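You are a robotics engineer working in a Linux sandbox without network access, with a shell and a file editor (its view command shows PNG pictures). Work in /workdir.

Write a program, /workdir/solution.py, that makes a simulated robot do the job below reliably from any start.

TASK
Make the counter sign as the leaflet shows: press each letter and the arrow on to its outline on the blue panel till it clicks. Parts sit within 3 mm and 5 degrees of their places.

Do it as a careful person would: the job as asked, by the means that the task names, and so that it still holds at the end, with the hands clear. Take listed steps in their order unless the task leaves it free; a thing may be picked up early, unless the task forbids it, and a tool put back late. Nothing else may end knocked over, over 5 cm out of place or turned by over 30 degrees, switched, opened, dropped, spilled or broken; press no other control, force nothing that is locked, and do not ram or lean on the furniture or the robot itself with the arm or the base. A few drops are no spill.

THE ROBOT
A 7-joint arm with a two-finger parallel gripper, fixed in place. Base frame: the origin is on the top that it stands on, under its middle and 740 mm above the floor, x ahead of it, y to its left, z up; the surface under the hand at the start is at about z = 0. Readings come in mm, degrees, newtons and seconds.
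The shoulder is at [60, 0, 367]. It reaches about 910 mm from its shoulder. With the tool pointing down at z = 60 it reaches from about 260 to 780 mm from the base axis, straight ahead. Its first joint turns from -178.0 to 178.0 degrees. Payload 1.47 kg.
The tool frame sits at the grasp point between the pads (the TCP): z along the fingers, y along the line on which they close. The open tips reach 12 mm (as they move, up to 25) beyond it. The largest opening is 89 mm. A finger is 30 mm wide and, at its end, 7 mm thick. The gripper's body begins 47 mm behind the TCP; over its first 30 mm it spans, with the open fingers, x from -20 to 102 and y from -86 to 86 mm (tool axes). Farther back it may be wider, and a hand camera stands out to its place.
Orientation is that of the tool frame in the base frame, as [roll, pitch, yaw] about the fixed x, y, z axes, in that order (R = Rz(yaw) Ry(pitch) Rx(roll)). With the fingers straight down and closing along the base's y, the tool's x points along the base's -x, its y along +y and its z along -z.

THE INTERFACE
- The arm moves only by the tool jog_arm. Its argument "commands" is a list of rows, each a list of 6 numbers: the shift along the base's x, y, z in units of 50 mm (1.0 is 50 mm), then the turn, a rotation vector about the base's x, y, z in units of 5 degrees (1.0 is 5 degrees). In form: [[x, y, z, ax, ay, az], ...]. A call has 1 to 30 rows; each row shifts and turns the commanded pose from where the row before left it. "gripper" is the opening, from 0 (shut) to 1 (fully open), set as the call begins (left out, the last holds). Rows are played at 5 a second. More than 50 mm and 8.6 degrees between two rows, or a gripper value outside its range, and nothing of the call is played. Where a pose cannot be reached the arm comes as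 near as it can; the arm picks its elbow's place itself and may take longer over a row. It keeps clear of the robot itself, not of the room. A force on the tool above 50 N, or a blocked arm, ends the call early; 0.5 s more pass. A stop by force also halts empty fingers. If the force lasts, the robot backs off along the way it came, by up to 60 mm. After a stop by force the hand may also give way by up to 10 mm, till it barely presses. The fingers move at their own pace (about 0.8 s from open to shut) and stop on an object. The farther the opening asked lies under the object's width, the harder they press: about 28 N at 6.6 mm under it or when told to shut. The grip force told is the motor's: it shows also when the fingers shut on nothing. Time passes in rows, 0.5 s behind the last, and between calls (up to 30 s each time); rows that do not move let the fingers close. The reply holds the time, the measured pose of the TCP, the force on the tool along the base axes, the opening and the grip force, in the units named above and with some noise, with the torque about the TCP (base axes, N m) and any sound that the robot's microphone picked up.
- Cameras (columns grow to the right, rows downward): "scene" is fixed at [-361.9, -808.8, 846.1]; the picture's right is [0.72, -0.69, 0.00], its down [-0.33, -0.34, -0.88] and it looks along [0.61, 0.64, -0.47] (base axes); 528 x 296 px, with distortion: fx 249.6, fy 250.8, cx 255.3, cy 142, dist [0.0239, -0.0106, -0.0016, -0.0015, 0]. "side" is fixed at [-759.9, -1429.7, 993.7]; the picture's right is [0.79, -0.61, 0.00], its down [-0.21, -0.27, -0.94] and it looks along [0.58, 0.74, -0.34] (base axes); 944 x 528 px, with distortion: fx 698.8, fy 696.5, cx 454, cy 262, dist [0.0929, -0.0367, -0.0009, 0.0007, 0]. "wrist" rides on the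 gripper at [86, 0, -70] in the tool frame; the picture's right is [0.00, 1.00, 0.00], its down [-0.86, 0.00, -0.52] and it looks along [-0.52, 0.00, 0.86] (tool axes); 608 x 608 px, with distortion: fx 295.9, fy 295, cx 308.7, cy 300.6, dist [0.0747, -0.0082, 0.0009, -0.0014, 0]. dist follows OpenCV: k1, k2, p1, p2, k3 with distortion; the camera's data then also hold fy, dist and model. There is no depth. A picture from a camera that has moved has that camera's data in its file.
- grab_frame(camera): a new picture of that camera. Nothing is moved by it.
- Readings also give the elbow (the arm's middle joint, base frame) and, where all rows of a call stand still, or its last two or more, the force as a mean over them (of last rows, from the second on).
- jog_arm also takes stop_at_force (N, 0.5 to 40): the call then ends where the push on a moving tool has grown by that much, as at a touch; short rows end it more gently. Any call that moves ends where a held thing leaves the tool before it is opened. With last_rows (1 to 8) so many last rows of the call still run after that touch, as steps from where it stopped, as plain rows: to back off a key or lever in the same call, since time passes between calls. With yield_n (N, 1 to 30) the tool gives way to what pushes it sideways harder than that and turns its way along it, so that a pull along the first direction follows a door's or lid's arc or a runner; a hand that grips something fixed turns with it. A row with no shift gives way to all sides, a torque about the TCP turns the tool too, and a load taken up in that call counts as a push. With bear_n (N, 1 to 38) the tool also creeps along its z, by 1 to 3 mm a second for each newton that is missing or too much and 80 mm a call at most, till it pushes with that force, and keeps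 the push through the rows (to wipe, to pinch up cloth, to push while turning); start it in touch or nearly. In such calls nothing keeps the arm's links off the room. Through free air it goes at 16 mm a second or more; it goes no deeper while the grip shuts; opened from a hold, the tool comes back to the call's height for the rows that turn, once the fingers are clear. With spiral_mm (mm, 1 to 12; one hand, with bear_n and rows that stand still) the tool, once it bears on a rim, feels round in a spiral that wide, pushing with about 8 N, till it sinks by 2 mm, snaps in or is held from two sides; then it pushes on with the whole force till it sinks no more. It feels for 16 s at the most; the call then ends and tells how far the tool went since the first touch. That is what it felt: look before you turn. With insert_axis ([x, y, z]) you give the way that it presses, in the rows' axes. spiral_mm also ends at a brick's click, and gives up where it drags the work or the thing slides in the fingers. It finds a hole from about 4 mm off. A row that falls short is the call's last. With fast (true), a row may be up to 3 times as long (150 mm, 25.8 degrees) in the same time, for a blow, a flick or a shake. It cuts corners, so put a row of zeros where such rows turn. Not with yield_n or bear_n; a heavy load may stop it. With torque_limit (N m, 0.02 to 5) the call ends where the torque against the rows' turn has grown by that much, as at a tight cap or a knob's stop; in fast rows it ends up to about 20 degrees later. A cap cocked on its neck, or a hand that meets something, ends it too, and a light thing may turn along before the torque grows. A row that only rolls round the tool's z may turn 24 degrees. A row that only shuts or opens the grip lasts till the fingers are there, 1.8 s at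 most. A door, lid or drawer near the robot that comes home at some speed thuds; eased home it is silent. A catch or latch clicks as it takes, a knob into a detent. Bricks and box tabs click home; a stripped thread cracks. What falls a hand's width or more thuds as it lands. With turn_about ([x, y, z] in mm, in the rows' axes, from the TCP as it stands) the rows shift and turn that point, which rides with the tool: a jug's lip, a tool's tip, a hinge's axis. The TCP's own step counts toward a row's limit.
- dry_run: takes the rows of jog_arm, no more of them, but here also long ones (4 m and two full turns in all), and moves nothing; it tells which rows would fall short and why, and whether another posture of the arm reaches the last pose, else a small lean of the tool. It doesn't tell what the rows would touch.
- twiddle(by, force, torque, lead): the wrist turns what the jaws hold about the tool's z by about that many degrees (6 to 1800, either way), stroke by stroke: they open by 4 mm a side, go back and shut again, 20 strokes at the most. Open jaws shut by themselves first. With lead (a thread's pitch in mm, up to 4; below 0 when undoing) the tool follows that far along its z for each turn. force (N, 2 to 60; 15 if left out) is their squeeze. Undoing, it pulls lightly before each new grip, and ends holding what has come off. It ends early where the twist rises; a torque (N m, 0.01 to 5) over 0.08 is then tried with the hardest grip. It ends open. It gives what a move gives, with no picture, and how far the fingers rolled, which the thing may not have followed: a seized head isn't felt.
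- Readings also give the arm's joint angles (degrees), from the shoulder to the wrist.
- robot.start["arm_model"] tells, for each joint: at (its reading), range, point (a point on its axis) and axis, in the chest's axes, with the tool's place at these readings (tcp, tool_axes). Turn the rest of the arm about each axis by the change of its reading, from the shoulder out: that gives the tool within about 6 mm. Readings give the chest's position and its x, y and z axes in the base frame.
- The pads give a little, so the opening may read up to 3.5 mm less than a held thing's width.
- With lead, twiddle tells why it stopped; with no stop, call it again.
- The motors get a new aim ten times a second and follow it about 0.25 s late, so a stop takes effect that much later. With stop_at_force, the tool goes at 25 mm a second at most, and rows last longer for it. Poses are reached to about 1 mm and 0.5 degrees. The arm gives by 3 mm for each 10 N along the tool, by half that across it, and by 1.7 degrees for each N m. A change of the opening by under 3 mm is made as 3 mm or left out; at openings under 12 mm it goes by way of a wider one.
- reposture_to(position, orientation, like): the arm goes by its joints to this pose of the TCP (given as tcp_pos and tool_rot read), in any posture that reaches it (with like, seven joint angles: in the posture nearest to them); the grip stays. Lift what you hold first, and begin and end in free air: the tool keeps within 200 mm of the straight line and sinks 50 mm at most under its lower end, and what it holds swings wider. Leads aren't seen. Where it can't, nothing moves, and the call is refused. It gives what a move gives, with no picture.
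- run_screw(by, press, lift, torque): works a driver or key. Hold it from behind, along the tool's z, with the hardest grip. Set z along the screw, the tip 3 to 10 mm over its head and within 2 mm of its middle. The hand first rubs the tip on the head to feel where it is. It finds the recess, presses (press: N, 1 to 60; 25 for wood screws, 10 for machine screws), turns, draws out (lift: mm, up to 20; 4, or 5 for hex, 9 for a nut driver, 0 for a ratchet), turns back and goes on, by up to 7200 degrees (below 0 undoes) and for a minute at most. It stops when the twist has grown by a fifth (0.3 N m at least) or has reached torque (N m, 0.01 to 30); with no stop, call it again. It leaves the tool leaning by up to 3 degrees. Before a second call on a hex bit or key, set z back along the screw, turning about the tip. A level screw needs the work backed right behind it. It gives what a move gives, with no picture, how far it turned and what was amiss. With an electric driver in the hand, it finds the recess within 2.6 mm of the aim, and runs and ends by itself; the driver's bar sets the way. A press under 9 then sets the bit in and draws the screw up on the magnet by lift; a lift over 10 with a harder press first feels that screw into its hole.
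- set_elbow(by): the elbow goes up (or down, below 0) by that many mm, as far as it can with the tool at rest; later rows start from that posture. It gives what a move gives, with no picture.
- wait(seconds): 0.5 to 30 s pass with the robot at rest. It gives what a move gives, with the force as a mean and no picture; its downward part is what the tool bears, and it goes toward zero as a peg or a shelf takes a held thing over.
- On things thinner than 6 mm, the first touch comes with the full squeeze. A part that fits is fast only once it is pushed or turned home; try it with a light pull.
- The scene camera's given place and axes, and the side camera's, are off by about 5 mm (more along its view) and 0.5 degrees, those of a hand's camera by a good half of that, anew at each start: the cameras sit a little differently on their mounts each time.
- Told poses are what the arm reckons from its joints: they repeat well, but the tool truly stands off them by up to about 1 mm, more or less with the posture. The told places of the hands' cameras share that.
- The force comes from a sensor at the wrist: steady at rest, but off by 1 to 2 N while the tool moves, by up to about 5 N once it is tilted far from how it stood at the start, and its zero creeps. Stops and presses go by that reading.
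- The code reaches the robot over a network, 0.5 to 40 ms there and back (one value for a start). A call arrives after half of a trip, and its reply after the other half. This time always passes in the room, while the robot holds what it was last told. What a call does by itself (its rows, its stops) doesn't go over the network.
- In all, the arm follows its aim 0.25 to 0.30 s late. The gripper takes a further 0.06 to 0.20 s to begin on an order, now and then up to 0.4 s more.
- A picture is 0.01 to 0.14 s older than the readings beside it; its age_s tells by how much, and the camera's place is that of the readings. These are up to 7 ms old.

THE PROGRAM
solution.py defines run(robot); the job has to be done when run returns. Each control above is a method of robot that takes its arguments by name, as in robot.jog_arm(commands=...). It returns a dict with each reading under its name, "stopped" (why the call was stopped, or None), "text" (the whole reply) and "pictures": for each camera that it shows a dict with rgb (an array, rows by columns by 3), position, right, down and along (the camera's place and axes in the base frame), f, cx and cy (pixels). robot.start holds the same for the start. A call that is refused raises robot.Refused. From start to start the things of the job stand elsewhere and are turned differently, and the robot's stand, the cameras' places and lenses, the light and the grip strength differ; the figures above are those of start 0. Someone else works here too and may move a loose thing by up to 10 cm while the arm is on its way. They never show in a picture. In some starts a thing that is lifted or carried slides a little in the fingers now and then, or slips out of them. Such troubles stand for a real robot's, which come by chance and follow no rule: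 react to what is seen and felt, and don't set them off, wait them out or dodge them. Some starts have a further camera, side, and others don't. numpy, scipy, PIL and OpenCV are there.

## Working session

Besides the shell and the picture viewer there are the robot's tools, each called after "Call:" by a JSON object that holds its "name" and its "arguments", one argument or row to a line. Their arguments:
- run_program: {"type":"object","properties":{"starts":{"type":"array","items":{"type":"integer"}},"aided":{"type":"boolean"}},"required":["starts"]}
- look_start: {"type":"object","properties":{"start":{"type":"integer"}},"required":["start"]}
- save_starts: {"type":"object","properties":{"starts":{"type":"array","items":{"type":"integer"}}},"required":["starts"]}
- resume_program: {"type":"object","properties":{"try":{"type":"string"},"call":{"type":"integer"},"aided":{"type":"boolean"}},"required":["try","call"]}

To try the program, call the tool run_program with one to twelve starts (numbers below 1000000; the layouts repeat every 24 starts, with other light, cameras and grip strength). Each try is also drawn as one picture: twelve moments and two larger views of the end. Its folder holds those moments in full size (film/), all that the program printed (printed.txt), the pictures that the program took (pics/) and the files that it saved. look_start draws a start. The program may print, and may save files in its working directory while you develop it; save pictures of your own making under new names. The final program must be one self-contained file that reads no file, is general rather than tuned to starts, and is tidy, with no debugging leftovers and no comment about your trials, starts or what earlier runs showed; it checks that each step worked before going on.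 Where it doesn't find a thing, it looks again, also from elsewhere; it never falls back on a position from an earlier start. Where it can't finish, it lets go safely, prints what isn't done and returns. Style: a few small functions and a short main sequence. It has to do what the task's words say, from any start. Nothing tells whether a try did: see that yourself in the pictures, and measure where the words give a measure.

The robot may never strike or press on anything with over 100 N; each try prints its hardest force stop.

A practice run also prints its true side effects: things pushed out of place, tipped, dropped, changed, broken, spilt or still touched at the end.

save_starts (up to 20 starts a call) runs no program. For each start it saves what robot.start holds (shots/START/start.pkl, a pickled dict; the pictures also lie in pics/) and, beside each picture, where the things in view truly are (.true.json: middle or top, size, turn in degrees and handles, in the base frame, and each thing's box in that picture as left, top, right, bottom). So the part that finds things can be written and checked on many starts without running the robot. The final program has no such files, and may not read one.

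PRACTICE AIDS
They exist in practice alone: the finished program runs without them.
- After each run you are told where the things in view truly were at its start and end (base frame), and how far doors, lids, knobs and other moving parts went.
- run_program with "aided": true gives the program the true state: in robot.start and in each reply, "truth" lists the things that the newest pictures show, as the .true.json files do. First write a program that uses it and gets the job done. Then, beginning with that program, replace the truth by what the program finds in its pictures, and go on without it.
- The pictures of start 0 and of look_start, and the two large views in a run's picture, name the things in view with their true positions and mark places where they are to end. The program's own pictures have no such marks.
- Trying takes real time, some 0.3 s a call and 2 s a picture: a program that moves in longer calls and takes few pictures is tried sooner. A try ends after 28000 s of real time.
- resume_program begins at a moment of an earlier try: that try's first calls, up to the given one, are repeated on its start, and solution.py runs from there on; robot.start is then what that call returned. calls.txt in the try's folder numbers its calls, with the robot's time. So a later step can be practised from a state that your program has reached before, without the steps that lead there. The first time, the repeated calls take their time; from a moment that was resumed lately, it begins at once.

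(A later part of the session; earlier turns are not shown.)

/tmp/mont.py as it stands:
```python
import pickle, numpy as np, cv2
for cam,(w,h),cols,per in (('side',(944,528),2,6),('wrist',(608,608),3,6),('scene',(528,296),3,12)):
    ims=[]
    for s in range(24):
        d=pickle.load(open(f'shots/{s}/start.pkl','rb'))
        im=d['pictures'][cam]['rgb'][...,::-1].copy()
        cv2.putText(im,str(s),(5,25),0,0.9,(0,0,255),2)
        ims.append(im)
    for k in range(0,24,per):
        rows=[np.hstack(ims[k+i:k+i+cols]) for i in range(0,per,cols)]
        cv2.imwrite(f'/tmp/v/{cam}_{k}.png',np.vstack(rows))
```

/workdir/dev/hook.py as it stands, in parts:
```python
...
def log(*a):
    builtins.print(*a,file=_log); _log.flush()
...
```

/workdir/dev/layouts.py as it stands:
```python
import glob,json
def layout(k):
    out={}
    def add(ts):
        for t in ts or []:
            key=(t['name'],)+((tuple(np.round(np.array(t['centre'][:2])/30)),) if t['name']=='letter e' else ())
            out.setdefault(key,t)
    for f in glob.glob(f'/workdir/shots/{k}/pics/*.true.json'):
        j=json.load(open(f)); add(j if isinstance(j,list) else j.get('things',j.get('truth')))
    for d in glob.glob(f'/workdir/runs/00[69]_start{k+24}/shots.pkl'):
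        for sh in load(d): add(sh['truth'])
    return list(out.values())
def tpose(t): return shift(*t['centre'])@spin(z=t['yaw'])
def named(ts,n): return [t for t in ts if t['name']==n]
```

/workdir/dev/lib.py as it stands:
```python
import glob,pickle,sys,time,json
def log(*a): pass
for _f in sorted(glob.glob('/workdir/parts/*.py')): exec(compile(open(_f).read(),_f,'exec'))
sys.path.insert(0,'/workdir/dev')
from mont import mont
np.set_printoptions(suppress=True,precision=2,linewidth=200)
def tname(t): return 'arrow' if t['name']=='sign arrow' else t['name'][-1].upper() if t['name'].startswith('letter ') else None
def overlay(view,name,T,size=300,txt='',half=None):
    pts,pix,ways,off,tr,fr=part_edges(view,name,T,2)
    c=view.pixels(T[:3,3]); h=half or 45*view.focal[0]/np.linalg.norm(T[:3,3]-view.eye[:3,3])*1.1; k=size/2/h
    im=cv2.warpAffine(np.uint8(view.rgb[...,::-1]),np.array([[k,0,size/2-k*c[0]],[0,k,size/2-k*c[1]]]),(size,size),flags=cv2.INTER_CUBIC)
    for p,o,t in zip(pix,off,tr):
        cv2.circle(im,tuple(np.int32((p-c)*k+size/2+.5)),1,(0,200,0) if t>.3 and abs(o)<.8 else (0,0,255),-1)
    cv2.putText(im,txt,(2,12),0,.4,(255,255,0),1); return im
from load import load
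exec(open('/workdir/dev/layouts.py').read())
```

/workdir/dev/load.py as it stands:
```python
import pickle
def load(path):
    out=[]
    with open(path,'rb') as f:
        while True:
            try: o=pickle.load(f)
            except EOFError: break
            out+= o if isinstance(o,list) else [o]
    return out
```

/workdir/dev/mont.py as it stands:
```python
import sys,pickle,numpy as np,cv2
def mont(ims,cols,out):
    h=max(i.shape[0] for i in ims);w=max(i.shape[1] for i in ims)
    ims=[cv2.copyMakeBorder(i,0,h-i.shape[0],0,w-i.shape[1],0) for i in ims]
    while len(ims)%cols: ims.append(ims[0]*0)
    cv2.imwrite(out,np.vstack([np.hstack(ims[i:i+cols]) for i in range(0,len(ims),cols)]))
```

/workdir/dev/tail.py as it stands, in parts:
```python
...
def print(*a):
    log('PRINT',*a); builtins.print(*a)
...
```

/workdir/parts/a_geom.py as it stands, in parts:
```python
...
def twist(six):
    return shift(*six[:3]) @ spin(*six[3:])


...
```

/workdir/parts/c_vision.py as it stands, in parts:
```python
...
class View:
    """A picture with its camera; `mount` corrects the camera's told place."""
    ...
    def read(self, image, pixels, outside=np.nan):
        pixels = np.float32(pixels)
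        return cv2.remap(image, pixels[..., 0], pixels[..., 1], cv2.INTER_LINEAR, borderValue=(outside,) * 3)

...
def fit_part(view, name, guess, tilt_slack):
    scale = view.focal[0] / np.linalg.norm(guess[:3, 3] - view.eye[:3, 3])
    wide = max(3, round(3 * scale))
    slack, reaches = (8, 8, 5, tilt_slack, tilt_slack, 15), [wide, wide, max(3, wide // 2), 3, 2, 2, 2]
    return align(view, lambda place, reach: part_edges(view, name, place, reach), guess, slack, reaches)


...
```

```bash
cd /workdir && grep -v '^  \[' runs/010_start25/log.txt | grep -v scan | cut -c1-150 | head -120; cat > /tmp/v.py <<'EOF'
exec(open('/workdir/dev/lib.py').read())
for k in range(24):
    for t in layout(k):
        if not tname(t) and not any(w in t['name'] for w in ('panel','leaflet','board')): print(k,t)
EOF
python3 /tmp/v.py
```

```text
panel [449.04 -65.14  11.09  -0.17  -0.1  137.3 ] 0.9285947018285822
panel [448.46 -66.93  10.73  -0.19  -0.09 137.21] 0.9191543657979471
panel [452.72 -69.06  10.76  -0.17  -0.29 137.26] 0.94044047375208
mount [-2.54 -1.47 -1.99 -0.12  0.04  0.05] 1.6770527883696047
pinch 180 0.0 34.0 0.3049215753159631 (array([-0.17,  0.18,  0.  ]), np.float64(62.101663154322345))
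hover P [ 628.96 -222.13   16.66   -0.67   -0.18 -140.52] 1 0.9103313561759084 (np.float64(0.5846137824151761), np.float64(0.31861148327488104))
grasp off [-0.59  0.38 -0.39 -0.04 -0.17  0.28]
width 34.0 34.0
held [ 0.85 -0.79 -0.15 -0.2   0.16 -0.15] 0.8419536426944656
panel [451.46 -66.29  12.23  -0.02  -0.08 137.21] 0.9207903263667382
lineup 40 1.1828158345052568 0.2837403107784682
held [ 0.58 -0.1  -0.34  0.07  0.03  0.12] 0.8593367672228497
panel [451.01 -65.99  11.85   0.02  -0.06 137.23] 0.917111885752571
lineup 10.0 0.18601666755001356 0.13137253776050137
set [ 0.23 -0.5   0.58 -0.12  0.09  0.04]
panel [451.51 -66.4   11.99  -0.03  -0.08 137.23] 0.9302537063986842
offset 0 [ 0.02 -0.2   0.75 -0.14 -0.63 -0.1 ] 0.8965536619351934
touch [-0.44 -0.59 -1.11  0.3   0.3  -0.3 ]
pressed [-0.23 -0.5   0.29  0.4   0.1  -0.2 ] [-5.6  3.5 18.7] 1
pinch 180 0.0 52.0 0.016200711891105207 (array([-0.98, -0.09,  0.  ]), np.float64(-17.665696126213096))
hover A [ 556.07 -280.2    17.55    0.21   -0.11  132.88] 0 0.8450466069387862 (np.float64(1.216393185848698), np.float64(1.0857552878054824))
grasp off [ 0.67 -0.2   0.05  0.09 -0.21 -0.02]
width 52.0 52.0
held [ 0.87 -0.78 -0.2   0.18 -0.09  0.13] 0.8634305464721665
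panel [451.37 -66.48  12.19   0.06  -0.11 137.22] 0.8957145025696132
lineup 40 1.3299794304488262 0.2468175574540217
held [-0.35  0.12 -0.11 -0.03  0.29 -0.13] 0.8797561019291402
panel [451.5  -66.48  12.07   0.04  -0.04 137.21] 0.8717531732918787
lineup 10.0 0.26895230802612996 0.31696004047368737
set [-0.54  0.02  1.53  0.05 -0.2   0.19]
panel [451.14 -66.39  11.83   0.    -0.09 137.24] 0.9001530637278617
offset 1 [-0.45 -0.05  1.86 -0.09 -0.19  0.03] 0.8630917319379919
touch [ 0.75  0.13 -1.47  0.   -0.1   0.31]
pressed [ 0.97  0.49  0.13  0.1  -0.1   0.41] [-16.7   4.3  44.3] 1
pinch 180 12.000000000000018 52.0 0.06735209399341004 (array([-11.26,   5.68,   0.  ]), np.float64(-115.311036558636))
hover Y [239.49  13.06  16.23   0.02  -0.06  69.27] 0 0.866540950378038 (np.float64(0.9136742040155638), np.float64(0.7438275778584069))
pinch 330 12.000000000000018 59.633320996790815 3.3324095137305916 (array([-6.32, 10.13, -0.  ]), np.float64(32.00282680241151))
hover Y [238.9   12.11  15.68   0.22   0.23  68.78] 0 0.8069550154005058 (np.float64(1.2472958471706745), np.float64(0.5876698347683549))
grasp off [ 0.45 -0.02  0.59 -0.3  -0.2   0.12]
width 59.7 59.633320996790815
held [-1.37  0.16  0.47  0.82 -0.34  0.2 ] 0.7901196364049287
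panel [451.71 -66.58  12.19  -0.3   -0.15 137.27] 0.8790532170743791
lineup 40 0.9237257405428725 0.9001481693519424
held [ 0.27  0.09  0.04  0.21 -0.1  -0.17] 0.8438676800283442
panel [451.2  -66.28  12.15  -0.21  -0.08 137.29] 0.8361468081932887
lineup 10.0 0.38203207395507566 0.30010676650112544
set [ 0.86 -0.49  4.77 -0.14 -0.11  0.08]
spiral [-1.53  0.6   0.3  -0.17  0.03 -0.6 ]
panel [451.26 -66.3   12.42  -0.24  -0.17 137.27] 0.919487367419181
offset 2 [-0.27 -0.01  0.38  0.08  0.04 -0.37] 0.9069193153607634
touch [ 0.71  0.42 -0.78 -0.1  -0.    0.11]
pressed [ 0.7   0.56  0.62  0.   -0.1   0.11] [-10.8   2.   35.4] 1
pinch 180 0.0 16.000000000000004 0.3719091375895546 (array([0.01, 0.11, 0.  ]), np.float64(-15.614223739908706))
hover arrow [ 222.75  236.76   17.09    0.02    0.34 -141.24] 0 0.7948483157456512 (np.float64(4.385038780993927), np.float64(0.5204180525589333))
grasp off [-0.18  0.04 -0.02  0.06  0.1  -0.04]
width 16.0 16.000000000000004
held [ 3.45 -0.81 -1.57 -1.1  -1.49 -1.19] 0.4566721348286245
PRINT arrow: it is not seen in the fingers
pinch 270 0.0 47.0 0.3101092946514451 (array([ 0.12, -0.  , -0.  ]), np.float64(47.33779462459085))
hover arrow [524.99  98.29   9.98  -0.01   0.05 149.47] 0 0.7967120332958096 (np.float64(1.5929201707846963), np.float64(0.35412807428582316))
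grasp off [ 0.5   0.06 -0.35 -0.18  0.04 -0.03]
width 46.8 47.0
held [ 0.5   2.68 -3.02  2.18  0.33  0.24] 0.7806950703269881
panel [450.82 -66.62  12.29  -0.08  -0.01 137.16] 0.8214132070693844
lineup 40 3.3694471048591486 2.2276328645172216
held [ 0.05 -0.13  0.1  -0.7  -0.03 -0.11] 0.7339448752259142
panel [450.96 -66.3   12.22  -0.21  -0.03 137.19] 0.8006365971240137
lineup 10.0 0.4670643147058069 0.7149995433687406
set [-0.49  0.28  0.43  0.17  0.2  -0.25]
panel [450.7  -66.37  12.34  -0.15  -0.03 137.17] 0.8332955715521727
offset 3 [-0.13 -0.4   1.42  0.29  0.24 -0.09] 0.8854868353639659
touch [-0.7   0.38 -0.86  0.1  -0.3   0.18]
pressed [ 0.57  0.22  0.54 -0.1  -0.2   0.08] [-4.8 -0.3 22.7] 1
pinch 90 0.0 42.00000000000001 0.003758597982443921 (array([-0.07, -0.2 , -0.  ]), np.float64(60.50738152846705))
hover H [ 704.87 -245.47   17.08   -0.07    0.06  -50.43] 0 0.8560760670625569 (np.float64(0.7043424619208591), np.float64(0.2819260069993407))
grasp off [-0.26 -0.94  0.15  0.48  0.09  0.17]
width 42.0 42.00000000000001
held [ 1.   -1.23  0.14 -0.27 -0.57 -0.03] 0.6444860591284186
panel [450.57 -65.96  12.25   0.04  -0.27 137.2 ] 0.8608098115958526
lineup 40 0.9997696137220374 0.6330625854743447
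held [ 0.16 -0.03 -0.44  0.02  0.06 -0.1 ] 0.7565150394187601
panel [450.2  -65.93  11.97   0.03  -0.27 137.19] 0.8728082597203898
lineup 10.0 0.34118469734287793 0.10961071887789398
set [-0.44 -0.66  1.15  0.15 -0.21 -0.02]
panel [450.36 -65.85  12.19   0.03  -0.25 137.2 ] 0.8588266267909355
offset 4 [-0.2   0.02  1.04  0.21  0.71  0.14] 0.6956338316831093
touch [ 0.46 -0.82 -1.01 -0.1  -0.1   0.33]
pressed [ 0.65 -1.07  0.09 -0.1  -0.    0.33] [-8.   1.9 17.7] 1
pinch 180 0.0 52.00000000000001 0.0037585979824439246 (array([-0.21, -0.1 ,  0.  ]), np.float64(69.35432217582776))
hover E [ 670.02 -343.11   16.77   -0.19   -0.34 -139.9 ] 0 0.8522043845442313 (np.float64(0.48963861012120447), np.float64(0.11789827590542257))
grasp off [-0.2   0.33  0.77  0.09 -0.27 -0.2 ]
width 52.0 52.00000000000001
held [ 2.44 -1.05 -0.21 -0.6  -0.63  0.01] 0.7351766678123631
panel [450.55 -65.86  12.09   0.12  -0.08 137.26] 0.8780175034819021
lineup 40 2.4654564348365398 0.8742347379138365
held [ 0.26  0.16  0.03  0.04  0.16 -0.15] 0.7937780988728543
panel [450.32 -65.99  11.92   0.05   0.02 137.19] 0.8458320006937047
lineup 10.0 0.3702308497707996 0.1876911065135034
set [0.93 0.16 0.47 0.13 0.03 0.07]
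panel [450.57 -66.06  12.24   0.05  -0.01 137.17] 0.8572160072471146
offset 5 [-0.04  0.32  0.88 -0.28 -0.21 -0.23] 0.8056714772576571
touch [ 0.92  1.58 -0.86 -0.1   0.2   0.01]
pressed [ 0.5   0.89  0.24 -0.3   0.2   0.01] [-11.8   0.5  26.1] 1
pinch 240 23.99999999999999 47.13372787033988 4.038954040453207 (array([ 6.34, 23.29,  0.  ]), np.float64(-15.153703907579656))
hover R [189.39  71.76  16.99   0.05   0.13 131.84] 0 0.8730366799130128 (np.float64(2.2760661182000437), np.float64(0.5103564721205052))
grasp off [ 0.82 -0.15 -0.39  0.13  0.1  -0.08]
width 46.4 47.13372787033988
held [ 1.21 -0.72 -0.36  0.14  0.19 -1.37] 0.7962120730273939
panel [450.72 -66.33  11.92  -0.02   0.08 137.18] 0.7284038319303197
lineup 40 2.111698566524307 1.401181617752552
held [ 0.    0.61 -0.28  0.1  -0.07  0.06] 0.7868279762219115
panel [450.04 -66.54  11.62   0.08   0.13 137.19] 0.7148572867589962
lineup 10.0 0.4064340260295598 0.13457649649985046
set [-0.32 -0.52  1.39  0.19  0.25 -0.17]
panel [450.41 -66.3   11.79  -0.04   0.01 137.2 ] 0.8461922251396577
offset 6 [-0.27 -0.18  1.58  0.09  0.15 -0.35] 0.9082814716663178
touch [-0.66  1.27 -1.31  0.1   0.2   0.29]
pressed [-0.32  1.17 -0.01  0.1   0.    0.4 ] [-16.4   1.   43.2] 1
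pinch 0 0.0 52.0 0.0037585979824439307 (array([-0.06, -0.  ,  0.  ]), np.float64(40.825319512582766))
hover E [270.77 161.42  16.56  -0.21   0.04  78.37] 0 0.8308923861336025 (np.float64(0.7742068658231104), np.float64(0.2061334192051335))
0 {'name': 'orange work shirt', 'centre': [73.0, 480.0, 11.0], 'corners': [[-86.0, 343.0, 7.0], [237.0, 339.0, 12.0], [235.0, 622.0, 10.0], [-84.0, 618.0, 26.0]], 'top_z': 33.0, 'own_corners': [[230.0, 525.0, 9.0], [231.0, 433.0, 10.0], [128.0, 380.0, 10.0], [128.0, 581.0, 10.0]], 'lies_open': 0.29, 'neck': [256.0, 480.0, 2.0]}
15 {'name': 'orange work shirt', 'centre': [175.0, -571.0, 11.0], 'corners': [[385.0, -586.0, 7.0], [158.0, -355.0, 12.0], [-40.0, -557.0, 10.0], [188.0, -779.0, 26.0]], 'top_z': 33.0, 'own_corners': [[31.0, -492.0, 9.0], [96.0, -426.0, 10.0], [207.0, -461.0, 10.0], [65.0, -603.0, 10.0]], 'lies_open': 0.29, 'neck': [45.0, -441.0, 2.0]}
```

View /workdir/runs/010_start25/film.png

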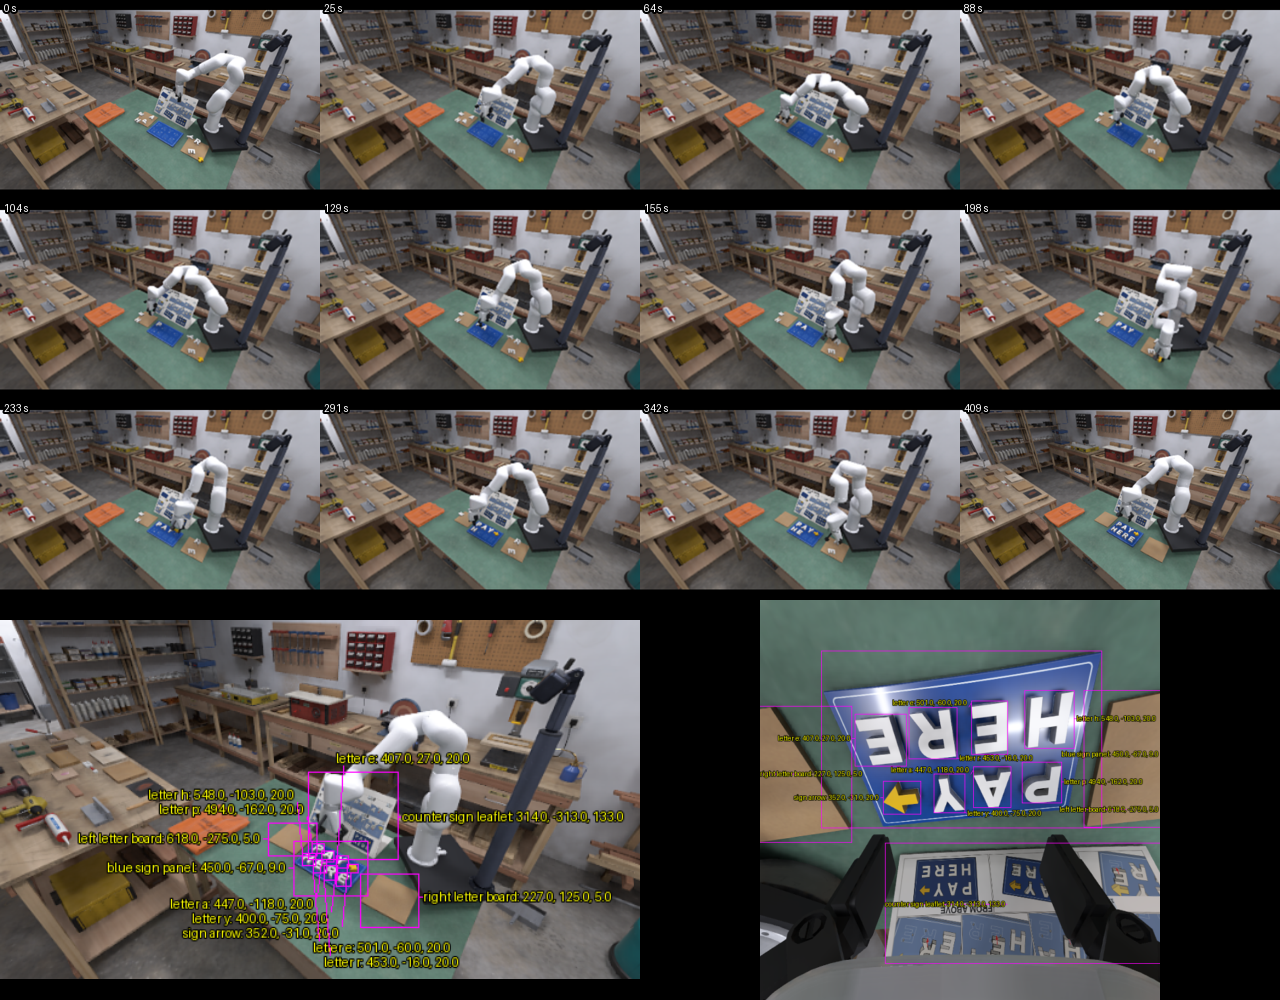

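```bash
cd /workdir && cat > dev/press.py <<'EOF'
import sys,re
for d in sys.argv[1:]:
    L=open(f'/workdir/runs/{d}/log.txt').read().split('\n'); out=[]
    for i,l in enumerate(L):
        if l.startswith('touch'):
            row=[]
            for m in L[i+1:]:
                if not m.startswith('  ['): break
                F=eval(re.search(r' F=(\[.*?\])',m).group(1)); z=eval(re.search(r' p=(\[.*?\])',m).group(1))[2]
                row.append(f"{F[2]:.0f}/{(F[0]**2+F[1]**2)**.5:.0f}@{z}"+('*' if 'snap' in m else '')+('!' if 'stopped' in m else ''))
            print(d[-4:],' '.join(row))
EOF
python3 dev/press.py 010_start24 010_start25; grep -h real runs/010*/log.txt; grep -h -A3 "bear_n" runs/010*/log.txt | cut -c1-420 | head; grep -B8 -A12 "slipped" runs/010_start24/log.txt | cut -c1-200;  grep -B3 "held \[ 3.45" runs/010_start25/log.txt | cut -c1-100
```

```text
rt24 8/1@53.5 11/1@52.4*
rt24 6/1@53.7 15/5@53.5 21/7@53.5 27/9@53.4 36/11@53.3 39/12@52.2*
rt24 10/3@53.8 16/5@53.7 20/6@52.5*
rt24 8/1@53.5 17/5@53.4 20/6@52.5*
rt24 6/1@52.5*
rt24 8/1@53.6 15/3@52.3*
rt24 10/2@53.5 25/5@53.4 30/6@52.5*
rt24 7/1@53.7 14/4@53.6 20/6@53.5 26/7@53.3 33/11@52.5*
rt25 4/1@53.8 11/3@53.6 15/5@53.4 19/7@52.5*
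rt25 4/1@54.0 13/4@53.8 16/5@53.3 23/8@53.2 29/10@53.2 37/13@53.1 42/15@53.1 44/17@52.5*
rt25 6/2@53.9 13/4@53.9 19/5@53.8 25/7@53.8 33/9@53.6 35/11@52.6*
rt25 7/1@53.7 18/4@53.4 23/5@52.6*
rt25 4/2@53.9 10/4@53.8 14/6@53.8 18/8@52.9*
rt25 5/2@53.9 12/6@53.8 17/7@53.7 22/10@53.6 26/12@52.8*
rt25 6/2@53.8 14/5@53.7 19/7@53.7 25/9@53.6 32/12@53.6 38/14@53.5 43/16@52.6*
rt25 5/1@53.7 14/4@53.6 21/6@53.6 26/8@53.5 33/10@52.7*
real 456.22759199142456 cpu 51.302699845
real 498.81534790992737 cpu 51.569217521000006
  [107] jog_ {'commands': 3, 'bear_n': 9, 'spiral_mm': 3, 'insert_axis': [0, 0, -1]} t=165.9 p=[392.9, -64.7, 38.5] r=[178.7, 11.8, 106.4] F=[0.3, -0.8, -0.1] M=[-0.02, -0.12, -0.01] w=59.7/27.4 q=[16, 25, -30, 153, -54, -3, -63] mean force: [-1.57, -0.79, 6.22] | the tool went since the first touch: [1.0, -2.2, -4.5] | stopped in row 3: it sank and bears again, or is held from two sides; the commanded pose is now th
spiral [-1.53  0.6   0.3  -0.17  0.03 -0.6 ]
  [108] jog_ {'commands': 1, 'gripper': 0.75} t=167.7 p=[392.8, -64.8, 38.4] r=[178.7, 11.8, 106.4] F=[-0.1, 0.2, 0.1] M=[-0.03, -0.01, -0.01] w=66.5/0.0 q=[16, 25, -30, 153, -54, -3, -63] mean force: [-0.18, 0.13, 0.08]
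  [109] jog_ {'commands': 3} t=169.1 p=[392.3, -65.0, 92.7] r=[178.7, 11.8, 106.4] F=[-0.5, 0.2, -0.4] M=[-0.04, -0.06, 0.0] w=66.5/0.0 q=[5, 9, -18, 157, -44, 10, -76] 
  [227] jog_ {'commands': 2, 'gripper': 0.74} t=317.0 p=[203.7, -391.0, 63.9] r=[179.7, -0.1, 66.3] F=[-0.4, 0.7, 0.0] M=[-0.1, -0.07, 0.0] w=65.9/0.1 q=[-96, 26, 22, 138, -28, 20, -115] 
  [228] jog_ {'commands': 1, 'gripper': 0.74} t=317.7 p=[203.8, -391.0, 64.2] r=[179.7, 0.0, 66.3] F=[-0.1, 0.2, 0.1] M=[-0.03, -0.03, 0.01] w=65.9/0.0 q=[-96, 26, 22, 138, -28, 20, -115] mean force: 
  [229] jog_ {'commands': 8, 'stop_at_force': 5} t=320.1 p=[203.9, -392.5, 33.8] r=[-179.8, -0.2, 66.9] F=[-0.1, 0.1, -0.1] M=[-0.03, -0.02, 0.01] w=65.9/0.0 q=[-92, 31, 17, 136, -33, 17, -112] 
grasp off [-0.68  0.63  0.26  0.24  0.11 -0.34]
  [230] jog_ {'commands': 1, 'gripper': 0.0} t=321.8 p=[204.0, -392.4, 33.9] r=[-179.7, -0.2, 66.9] F=[-0.2, 0.5, 0.2] M=[-0.05, -0.05, 0.01] w=51.9/28.1 q=[-92, 31, 17, 136, -32, 17, -113] mean force
width 51.9 52.0
  [231] jog_ {'commands': 4} t=323.1 p=[203.5, -391.4, 87.9] r=[-179.7, -0.2, 66.9] F=[0.0, 0.3, -0.2] M=[-0.04, -0.02, 0.01] w=51.9/28.1 q=[-99, 22, 26, 139, -24, 24, -119] 
  [232] jog_ {'commands': 9} t=325.6 p=[215.6, -352.3, 85.3] r=[180.0, 0.3, 7.2] F=[0.0, 0.3, 0.1] M=[-0.04, -0.02, 0.0] w=33.1/2.3 q=[-82, 17, 14, 146, -14, 18, -63] stopped in row 9: the held thing 
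PRINT E: the part slipped out of the fingers
  [233] jog_ {'commands': 1} t=326.3 p=[215.4, -352.4, 85.2] r=[180.0, 0.3, 7.2] F=[-0.2, 0.3, 0.0] M=[-0.04, -0.04, 0.01] w=0.0/17.0 q=[-83, 17, 14, 146, -14, 18, -63] mean force: [-0.13, 0.2, 0.1]
  [234] jog_ {'commands': 1, 'gripper': 1.0} t=328.1 p=[215.4, -352.4, 85.2] r=[180.0, 0.3, 7.2] F=[-0.1, 0.2, 0.1] M=[-0.03, -0.03, 0.01] w=88.9/0.0 q=[-83, 17, 14, 146, -14, 18, -63] mean force: [-0
  [235] jog_ {'commands': 3} t=329.3 p=[212.1, -350.4, 172.2] r=[-180.0, -0.2, -16.0] F=[0.0, 0.1, 0.0] M=[-0.02, -0.01, 0.01] w=88.9/0.0 q=[-82, 0, 16, 147, 0, 34, -51] 
  [236] grab
  scan E [ 214.28 -357.73   18.46   -7.14  -23.33   16.76] 24 0.92 True 0
pinch 180 12.000000000000018 52.0 0.0403795637882047 (array([  8.87, -11.33,  -0.  ]), np.float64(-96.35750511885809))
  [237] jog_ {'commands': 7} t=333.0 p=[210.0, -352.9, 145.0] r=[-176.7, -3.7, -68.4] F=[-0.1, 0.0, 0.1] M=[0.0, -0.03, 0.01] w=88.9/0.0 q=[-80, 3, 13, 150, 6, 23, -5] 
  [238] jog_ {'commands': 7} t=334.9 p=[207.1, -354.8, 115.3] r=[-170.0, 0.0, -119.6] F=[0.1, 0.2, 0.3] M=[-0.03, 0.0, 0.0] w=88.9/0.0 q=[-77, 8, 10, 152, 22, 12, 31] 
  [239] jog_ {'commands': 6} t=336.7 p=[206.1, -356.8, 91.8] r=[-169.5, 10.1, -163.3] F=[0.1, 0.3, 0.0] M=[-0.06, -0.01, 0.0] w=88.9/0.0 q=[-83, 14, 19, 151, 49, 5, 50] 
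  [240] jog_ {'commands': 1, 'gripper': 0.74} t=337.6 p=[206.1, -356.8, 91.7] r=[-169.5, 10.1, -163.3] F=[0.0, 0.4, 0.1] M=[-0.06, -0.01, 0.0] w=65.9/0.0 q=[-83, 14, 19, 151, 49, 5, 50] mean force: [-
  [241] grab
hover E [ 214.49 -357.3    19.18   -7.64  -23.67   16.66] 25 0.8498164059947144 (np.float64(0.8630096895508431), np.float64(0.599462980046432))
  [136] jog_ {'commands': 7} t=204.5 p=[305.8, 91.3, 86.2] r=[-179.8, -0.2, -6.0] F=[-0.6, 0.3, -0.1
  [137] jog_ {'commands': 6} t=206.4 p=[366.5, -42.6, 80.8] r=[180.0, 0.1, -42.7] F=[-0.4, 0.2, -0.4
  [138] grab
held [ 3.45 -0.81 -1.57 -1.1  -1.49 -1.19] 0.4566721348286245
```

```bash
cd /workdir && cat > dev/held.py <<'EOF'
exec(open('/workdir/dev/lib.py').read())
import re
def mount_of(d):
    l=[l for l in open(f'/workdir/runs/{d}/log.txt') if l.startswith('mount')][-1]
    return twist([float(x) for x in re.search(r'\[(.*?)\]',l).group(1).split()])
def helds(d):
    """(shot, name) of the pictures in which a held part was measured"""
    L=open(f'/workdir/runs/{d}/log.txt').read().split('\n'); S={s['n']:s for s in load(f'/workdir/runs/{d}/shots.pkl')}; out=[]
    for i,l in enumerate(L):
        if l.startswith('hover'): name=l.split()[1]
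        if l.endswith('grab'): n=int(re.search(r'\[(\d+)\]',l).group(1))
        if l.startswith('held'): out.append((S[n],name,l))
    return out
EOF
cat > /tmp/v.py <<'EOF'
exec(open('/workdir/dev/held.py').read())
ims=[]
for d in ('010_start25','010_start24'):
  M=mount_of(d)
  for sh,name,l in helds(d):
    v=View(sh['pic'],M); t=min([t for t in sh['truth'] if tname(t)==name],key=lambda t:np.linalg.norm(np.array(t['centre'])-sh['reply']['tcp_pos']),default=None)
    if t is None: print(d,sh['n'],name,'no truth',l); ims.append(cv2.resize(np.uint8(v.rgb[...,::-1]),(320,320))); continue
    L,m=fit_part(v,name,tpose(t),6); print(d[-2:],sh['n'],name,(L[:3,3]-t['centre']).round(1),round(m,2),l[-25:-14])
    if m<.8: ims.append(overlay(v,name,L,320,f"{sh['n']} {m:.2f}"))
mont(ims[:15],5,'/tmp/m.png')
EOF
python3 /tmp/v.py
```

```text
25 33 P [ 0.7  1.2 -0.4] 0.83 -0.15] 0.84
25 35 P [ 0.3  1.3 -0.1] 0.86  0.12] 0.85
25 61 A [ 0.2  0.8 -0.1] 0.86  0.13] 0.86
25 63 A [0.7 0.5 0.3] 0.88 -0.13] 0.87
25 102 Y [ 1.6 -0.1 -1. ] 0.79  0.2 ] 0.79
25 104 Y [ 0.7 -1.  -0.8] 0.84 -0.17] 0.84
25 138 arrow [-0.8  2.6 -1.9] 0.41 -1.19] 0.45
25 158 arrow [ 0.1 -0.1 -1.3] 0.79  0.24] 0.78
25 160 arrow [ 0.9  1.2 -1.1] 0.74 -0.11] 0.73
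25 187 H [0.  1.6 0.2] 0.6 -0.03] 0.64
25 189 H [ 0.4  1.4 -0.4] 0.76 -0.1 ] 0.75
25 216 E [-0.7  2.1 -1.3] 0.74  0.01] 0.73
25 218 E [-0.5  1.7 -0.6] 0.8 -0.15] 0.79
25 245 R [ 0.4  1.2 -0.1] 0.8 -1.37] 0.79
25 247 R [ 0.3  0.6 -0.4] 0.78  0.06] 0.78
25 277 E [ 1.   0.9 -0.9] 0.66 -0.36] 0.71
25 280 E [ 0.5  0.7 -0.8] 0.75  0.05] 0.75
24 35 P [ 0.6 -0.7 -0.6] 0.78   0.46] 0.7
24 37 P [ 0.9 -1.1 -0.5] 0.83 -0.06] 0.82
24 61 A [ 1.3 -1.2 -0.1] 0.67  -0.41] 0.7
24 63 A [1.6 0.  1.2] 0.62  0.08] 0.75
24 95 Y [ 1.1  0.  -1. ] 0.71  0.58] 0.76
24 97 Y [ 0.4  1.  -0.5] 0.89  -0.28] 0.8
24 121 arrow [-0.1  0.  -0.4] 0.78 -0.05] 0.77
24 123 arrow [ 1.  -0.3  0.1] 0.71 -0.23] 0.75
24 148 H [ 0.  -1.2 -0.6] 0.71  0.24] 0.75
24 150 H [ 0.9 -0.5 -0.9] 0.73   0.01] 0.7
24 173 E [ 0.5  0.2 -0.3] 0.66  -0.53] 0.7
24 175 E [ 0.5 -0.2 -0.3] 0.67  0.47] 0.71
24 201 R [ 0.9 -0.7  0.3] 0.75   0.14] 0.7
24 203 R [ 1.1 -0.3  0.4] 0.79  0.04] 0.78
24 254 E [ 0.7 -0.6 -0.7] 0.58  0.3 ] 0.63
24 257 E [ 1.5 -0.2  0.7] 0.67 -0.38] 0.71
```

View /tmp/m.png

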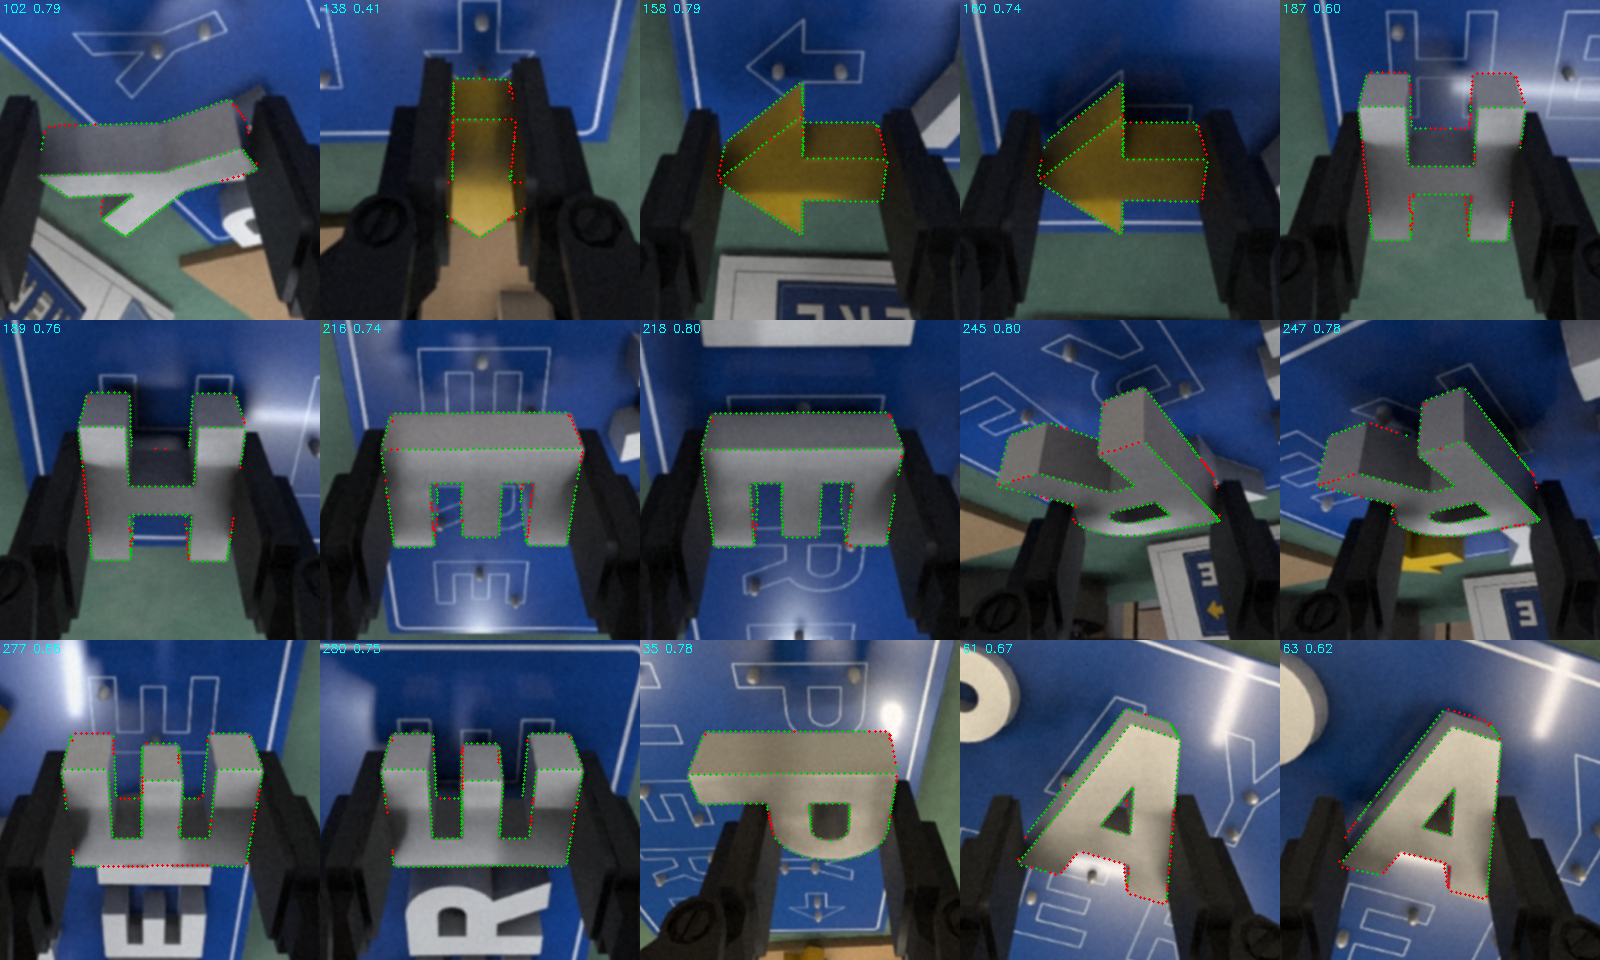

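```bash
cd /workdir && wc -l parts/*.py dev/*.py && cat parts/a_geom.py parts/b_shapes.py
```

```text
   74 parts/a_geom.py
  104 parts/b_shapes.py
  174 parts/c_vision.py
  134 parts/d_find.py
  217 parts/e_arm.py
  106 parts/f_plan.py
  365 parts/g_job.py
   35 dev/base.py
   17 dev/cam.py
   26 dev/e1.py
   32 dev/e2.py
   13 dev/e3.py
   59 dev/e4.py
   71 dev/fitpanel.py
   13 dev/held.py
   30 dev/hook.py
   23 dev/kin.py
   14 dev/layouts.py
   16 dev/lib.py
    9 dev/load.py
    6 dev/mont.py
   11 dev/press.py
    9 dev/shots.py
   10 dev/tail.py
 1568 total
"""Assemble the PAY HERE counter sign: find each part, set it on its studs and press it home."""
import re
from dataclasses import dataclass
from functools import lru_cache
from itertools import product

import cv2
import numpy as np
from scipy import ndimage
from scipy.optimize import least_squares
from scipy.spatial.transform import Rotation

# ---------------------------------------------------------------- poses (4 x 4; mm and degrees)


def pose(rotation=np.eye(3), position=(0, 0, 0)):
    matrix = np.eye(4)
    matrix[:3, :3], matrix[:3, 3] = rotation, position
    return matrix


def shift(x=0.0, y=0.0, z=0.0):
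    return pose(position=(x, y, z))


def spin(x=0.0, y=0.0, z=0.0):
    return pose(Rotation.from_rotvec([x, y, z], degrees=True).as_matrix())


def twist(six):
    return shift(*six[:3]) @ spin(*six[3:])


def untwist(matrix):
    return np.r_[matrix[:3, 3], Rotation.from_matrix(matrix[:3, :3]).as_rotvec(degrees=True)]


def inverse(matrix):
    return pose(matrix[:3, :3].T, -matrix[:3, :3].T @ matrix[:3, 3])


def carry(matrix, points):
    return np.asarray(points) @ matrix[:3, :3].T + matrix[:3, 3]


def gap(first, second):
    """Distance and angle between two poses."""
    six = untwist(inverse(first) @ second)
    return np.linalg.norm(six[:3]), np.linalg.norm(six[3:])


def heading(matrix):
    return np.degrees(np.arctan2(matrix[1, 0] - matrix[0, 1], matrix[0, 0] + matrix[1, 1]))


def tilt(matrix):
    return np.degrees(np.arccos(np.clip(matrix[2, 2], -1, 1)))


def levelled(matrix, z):
    return shift(*matrix[:2, 3], z) @ spin(z=heading(matrix))


def wrap(degrees):
    return (degrees + 180) % 360 - 180


def unit(vectors):
    return vectors / (np.linalg.norm(vectors, axis=-1, keepdims=True) + 1e-12)


def grid(*axes):
    return np.stack(np.meshgrid(*axes, indexing="ij"), -1).reshape(-1, len(axes)).astype(float)


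# ---------------------------------------------------------------- the kit


def arc(x, y, radius, first, last, count):
    angles = np.radians(np.linspace(first, last, count))
    return list(zip(x + radius * np.cos(angles), y + radius * np.sin(angles)))


# Rims run counter-clockwise and holes clockwise, about the middle of each part.
SHAPES = {
    "P": [[(-21, -26), (-9, -26), (-9, -8), *arc(4, 9, 17, -90, 90, 11), (-21, 26)],
          [(-9, 3.5), (-9, 14.5), *arc(4, 9, 5.5, 90, -90, 6)]],
    "A": [[(-24, -26), (-11, -26), (-7.8, -16), (7.8, -16), (11, -26), (24, -26), (7, 26), (-7, 26)],
          [(-4.7, -6), (0, 9.5), (4.7, -6)]],
    "Y": [[(-6.2, -26), (6.2, -26), (6.2, -4), (23, 26), (8.5, 26), (0, 9), (-8.5, 26), (-23, 26), (-6.2, -4)]],
    "arrow": [[(-23.5, -8), (-0.5, -8), (-0.5, -23), (23.5, 0), (-0.5, 23), (-0.5, 8), (-23.5, 8)]],
    "H": [[(-21, -26), (-9, -26), (-9, -5.5), (9, -5.5), (9, -26), (21, -26), (21, 26), (9, 26), (9, 5.5),
           (-9, 5.5), (-9, 26), (-21, 26)]],
    "E": [[(-19, -26), (19, -26), (19, -14), (-7, -14), (-7, -5.5), (15, -5.5), (15, 5.5), (-7, 5.5), (-7, 14),
           (19, 14), (19, 26), (-19, 26)]],
    "R": [[(-22, -26), (-10, -26), (-10, -8), (-2, -8), (8, -26), (22, -26), *arc(3, 9, 17, -61, 90, 10), (-22, 26)],
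          [(-10, 3.5), (-10, 14.5), *arc(3, 9, 5.5, 90, -90, 6)]],
}
# The leaflet's steps in their order: part, and its place on the panel.
STEPS = [("P", -96, 40), ("A", -32, 40), ("Y", 32, 40), ("arrow", 96.5, 40),
         ("H", -96, -40), ("E", -32, -40), ("R", 33, -40), ("E", 96, -40)]
# The point of each part's face that lies midway between its two studs.
PRESS_POINTS = {"P": (-15, 0), "A": (0, -15), "Y": (0, -9), "arrow": (-3, 0), "H": (0, 0), "E": (-1, 10), "R": (-2, 0)}
HALF = 8.0                  # half of a part's thickness
PANEL_TOP, STUD, BOARD_TOP = 12.0, 6.0, 9.0
PANEL_HALF = np.array([145.0, 95.0])
BORDER = [(-139.7, -89.7), (139.7, -89.7), (139.7, 89.7), (-139.7, 89.7)]
OUTLINE_INSET = 0.85
PRINT_SCALE = np.array([286 / 290, 186 / 190, 1])       # the print stops short of the panel's rim


def along_loops(loops, spacing, margin):
    """Points along polygon sides, clear of the corners, and their outward normals."""
    points, normals = [], []
    for loop in map(np.array, loops):
        for first, second in zip(loop, np.roll(loop, -1, 0)):
            length = np.linalg.norm(second - first)
            count = max(1, int((length - 2 * margin) / spacing + 1))
            for part in (np.linspace(margin, length - margin, count) / length if count > 1 else [0.5]):
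                points.append([*(first + part * (second - first)), 0])
                normals.append([(second - first)[1] / length, (first - second)[0] / length, 0])
    return np.array(points), np.array(normals)


@lru_cache(None)
def depth_map(name):
    """Signed distance into a part's face, at 4 cells a millimetre."""
    face = np.zeros((641, 641), np.uint8)
    cv2.fillPoly(face, [np.int32(np.array(loop) * 64 + 5120) for loop in SHAPES[name]], 1, shift=4)
    return (ndimage.distance_transform_edt(face) - ndimage.distance_transform_edt(1 - face)) / 4


def depth_in(name, points):
    cells = np.clip(np.rint(points[..., :2] * 4).astype(int) + 320, 0, 640)
    return depth_map(name)[cells[..., 1], cells[..., 0]]


@lru_cache(None)
def prism_edges(name):
    """Points on a part's top, bottom and upright edges: place, direction and the normals of both sides."""
    points, normals = along_loops(SHAPES[name], 1.5, 1.2)
    tangents = np.cross([0, 0, 1], normals)
    rows = [np.c_[points + (0, 0, z), tangents, normals, normals] for z in (HALF, -HALF)]
    for loop in SHAPES[name]:
        sides = along_loops([loop], 1e3, 0)[1]
        for corner, before, after in zip(loop, np.roll(sides, 1, 0), sides):
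            rows.append([[*corner, z, 0, 0, 1, *before, *after] for z in np.linspace(-6, 6, 7)])
    return np.split(np.vstack(rows), 4, axis=1)


def seen_edges(name, eye):
    """The edges of a part that an eye sees: place, direction, outward normal, and which lie against the background."""
    points, tangents, before, after = prism_edges(name)
    rays, normals = eye - points, unit(before + after)
    contour = (np.sum(rays * before, 1) > 0) != (np.sum(rays * after, 1) > 0)
    heights = np.linspace(-HALF, HALF, 17) - points[:, 2:]
    path = (points + 0.9 * normals)[:, None] + heights[..., None] * (rays / rays[:, 2:])[:, None]
    inside = depth_in(name, path) > 0
    keep = ~(inside & (heights > 0)).any(1) & (contour | (tangents[:, 2] == 0))
    return points[keep], tangents[keep], normals[keep], ~inside.any(1)[keep]


@lru_cache(None)
def printed_lines(step):
    """Points and normals of the outline printed for a step, or of the panel's border for None."""
    if step is None:
        points, normals = along_loops([BORDER], 2.5, 8)
    else:
        name, x, y = STEPS[step]
        points, normals = along_loops(SHAPES[name], 2.5, 2.5)
        points = points - OUTLINE_INSET * normals + (x, y, 0)
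    return points * PRINT_SCALE, normals


def seat(step):
    """Where a step's part sits, in the frame of the panel's face."""
    return shift(*STEPS[step][1:], HALF)
```

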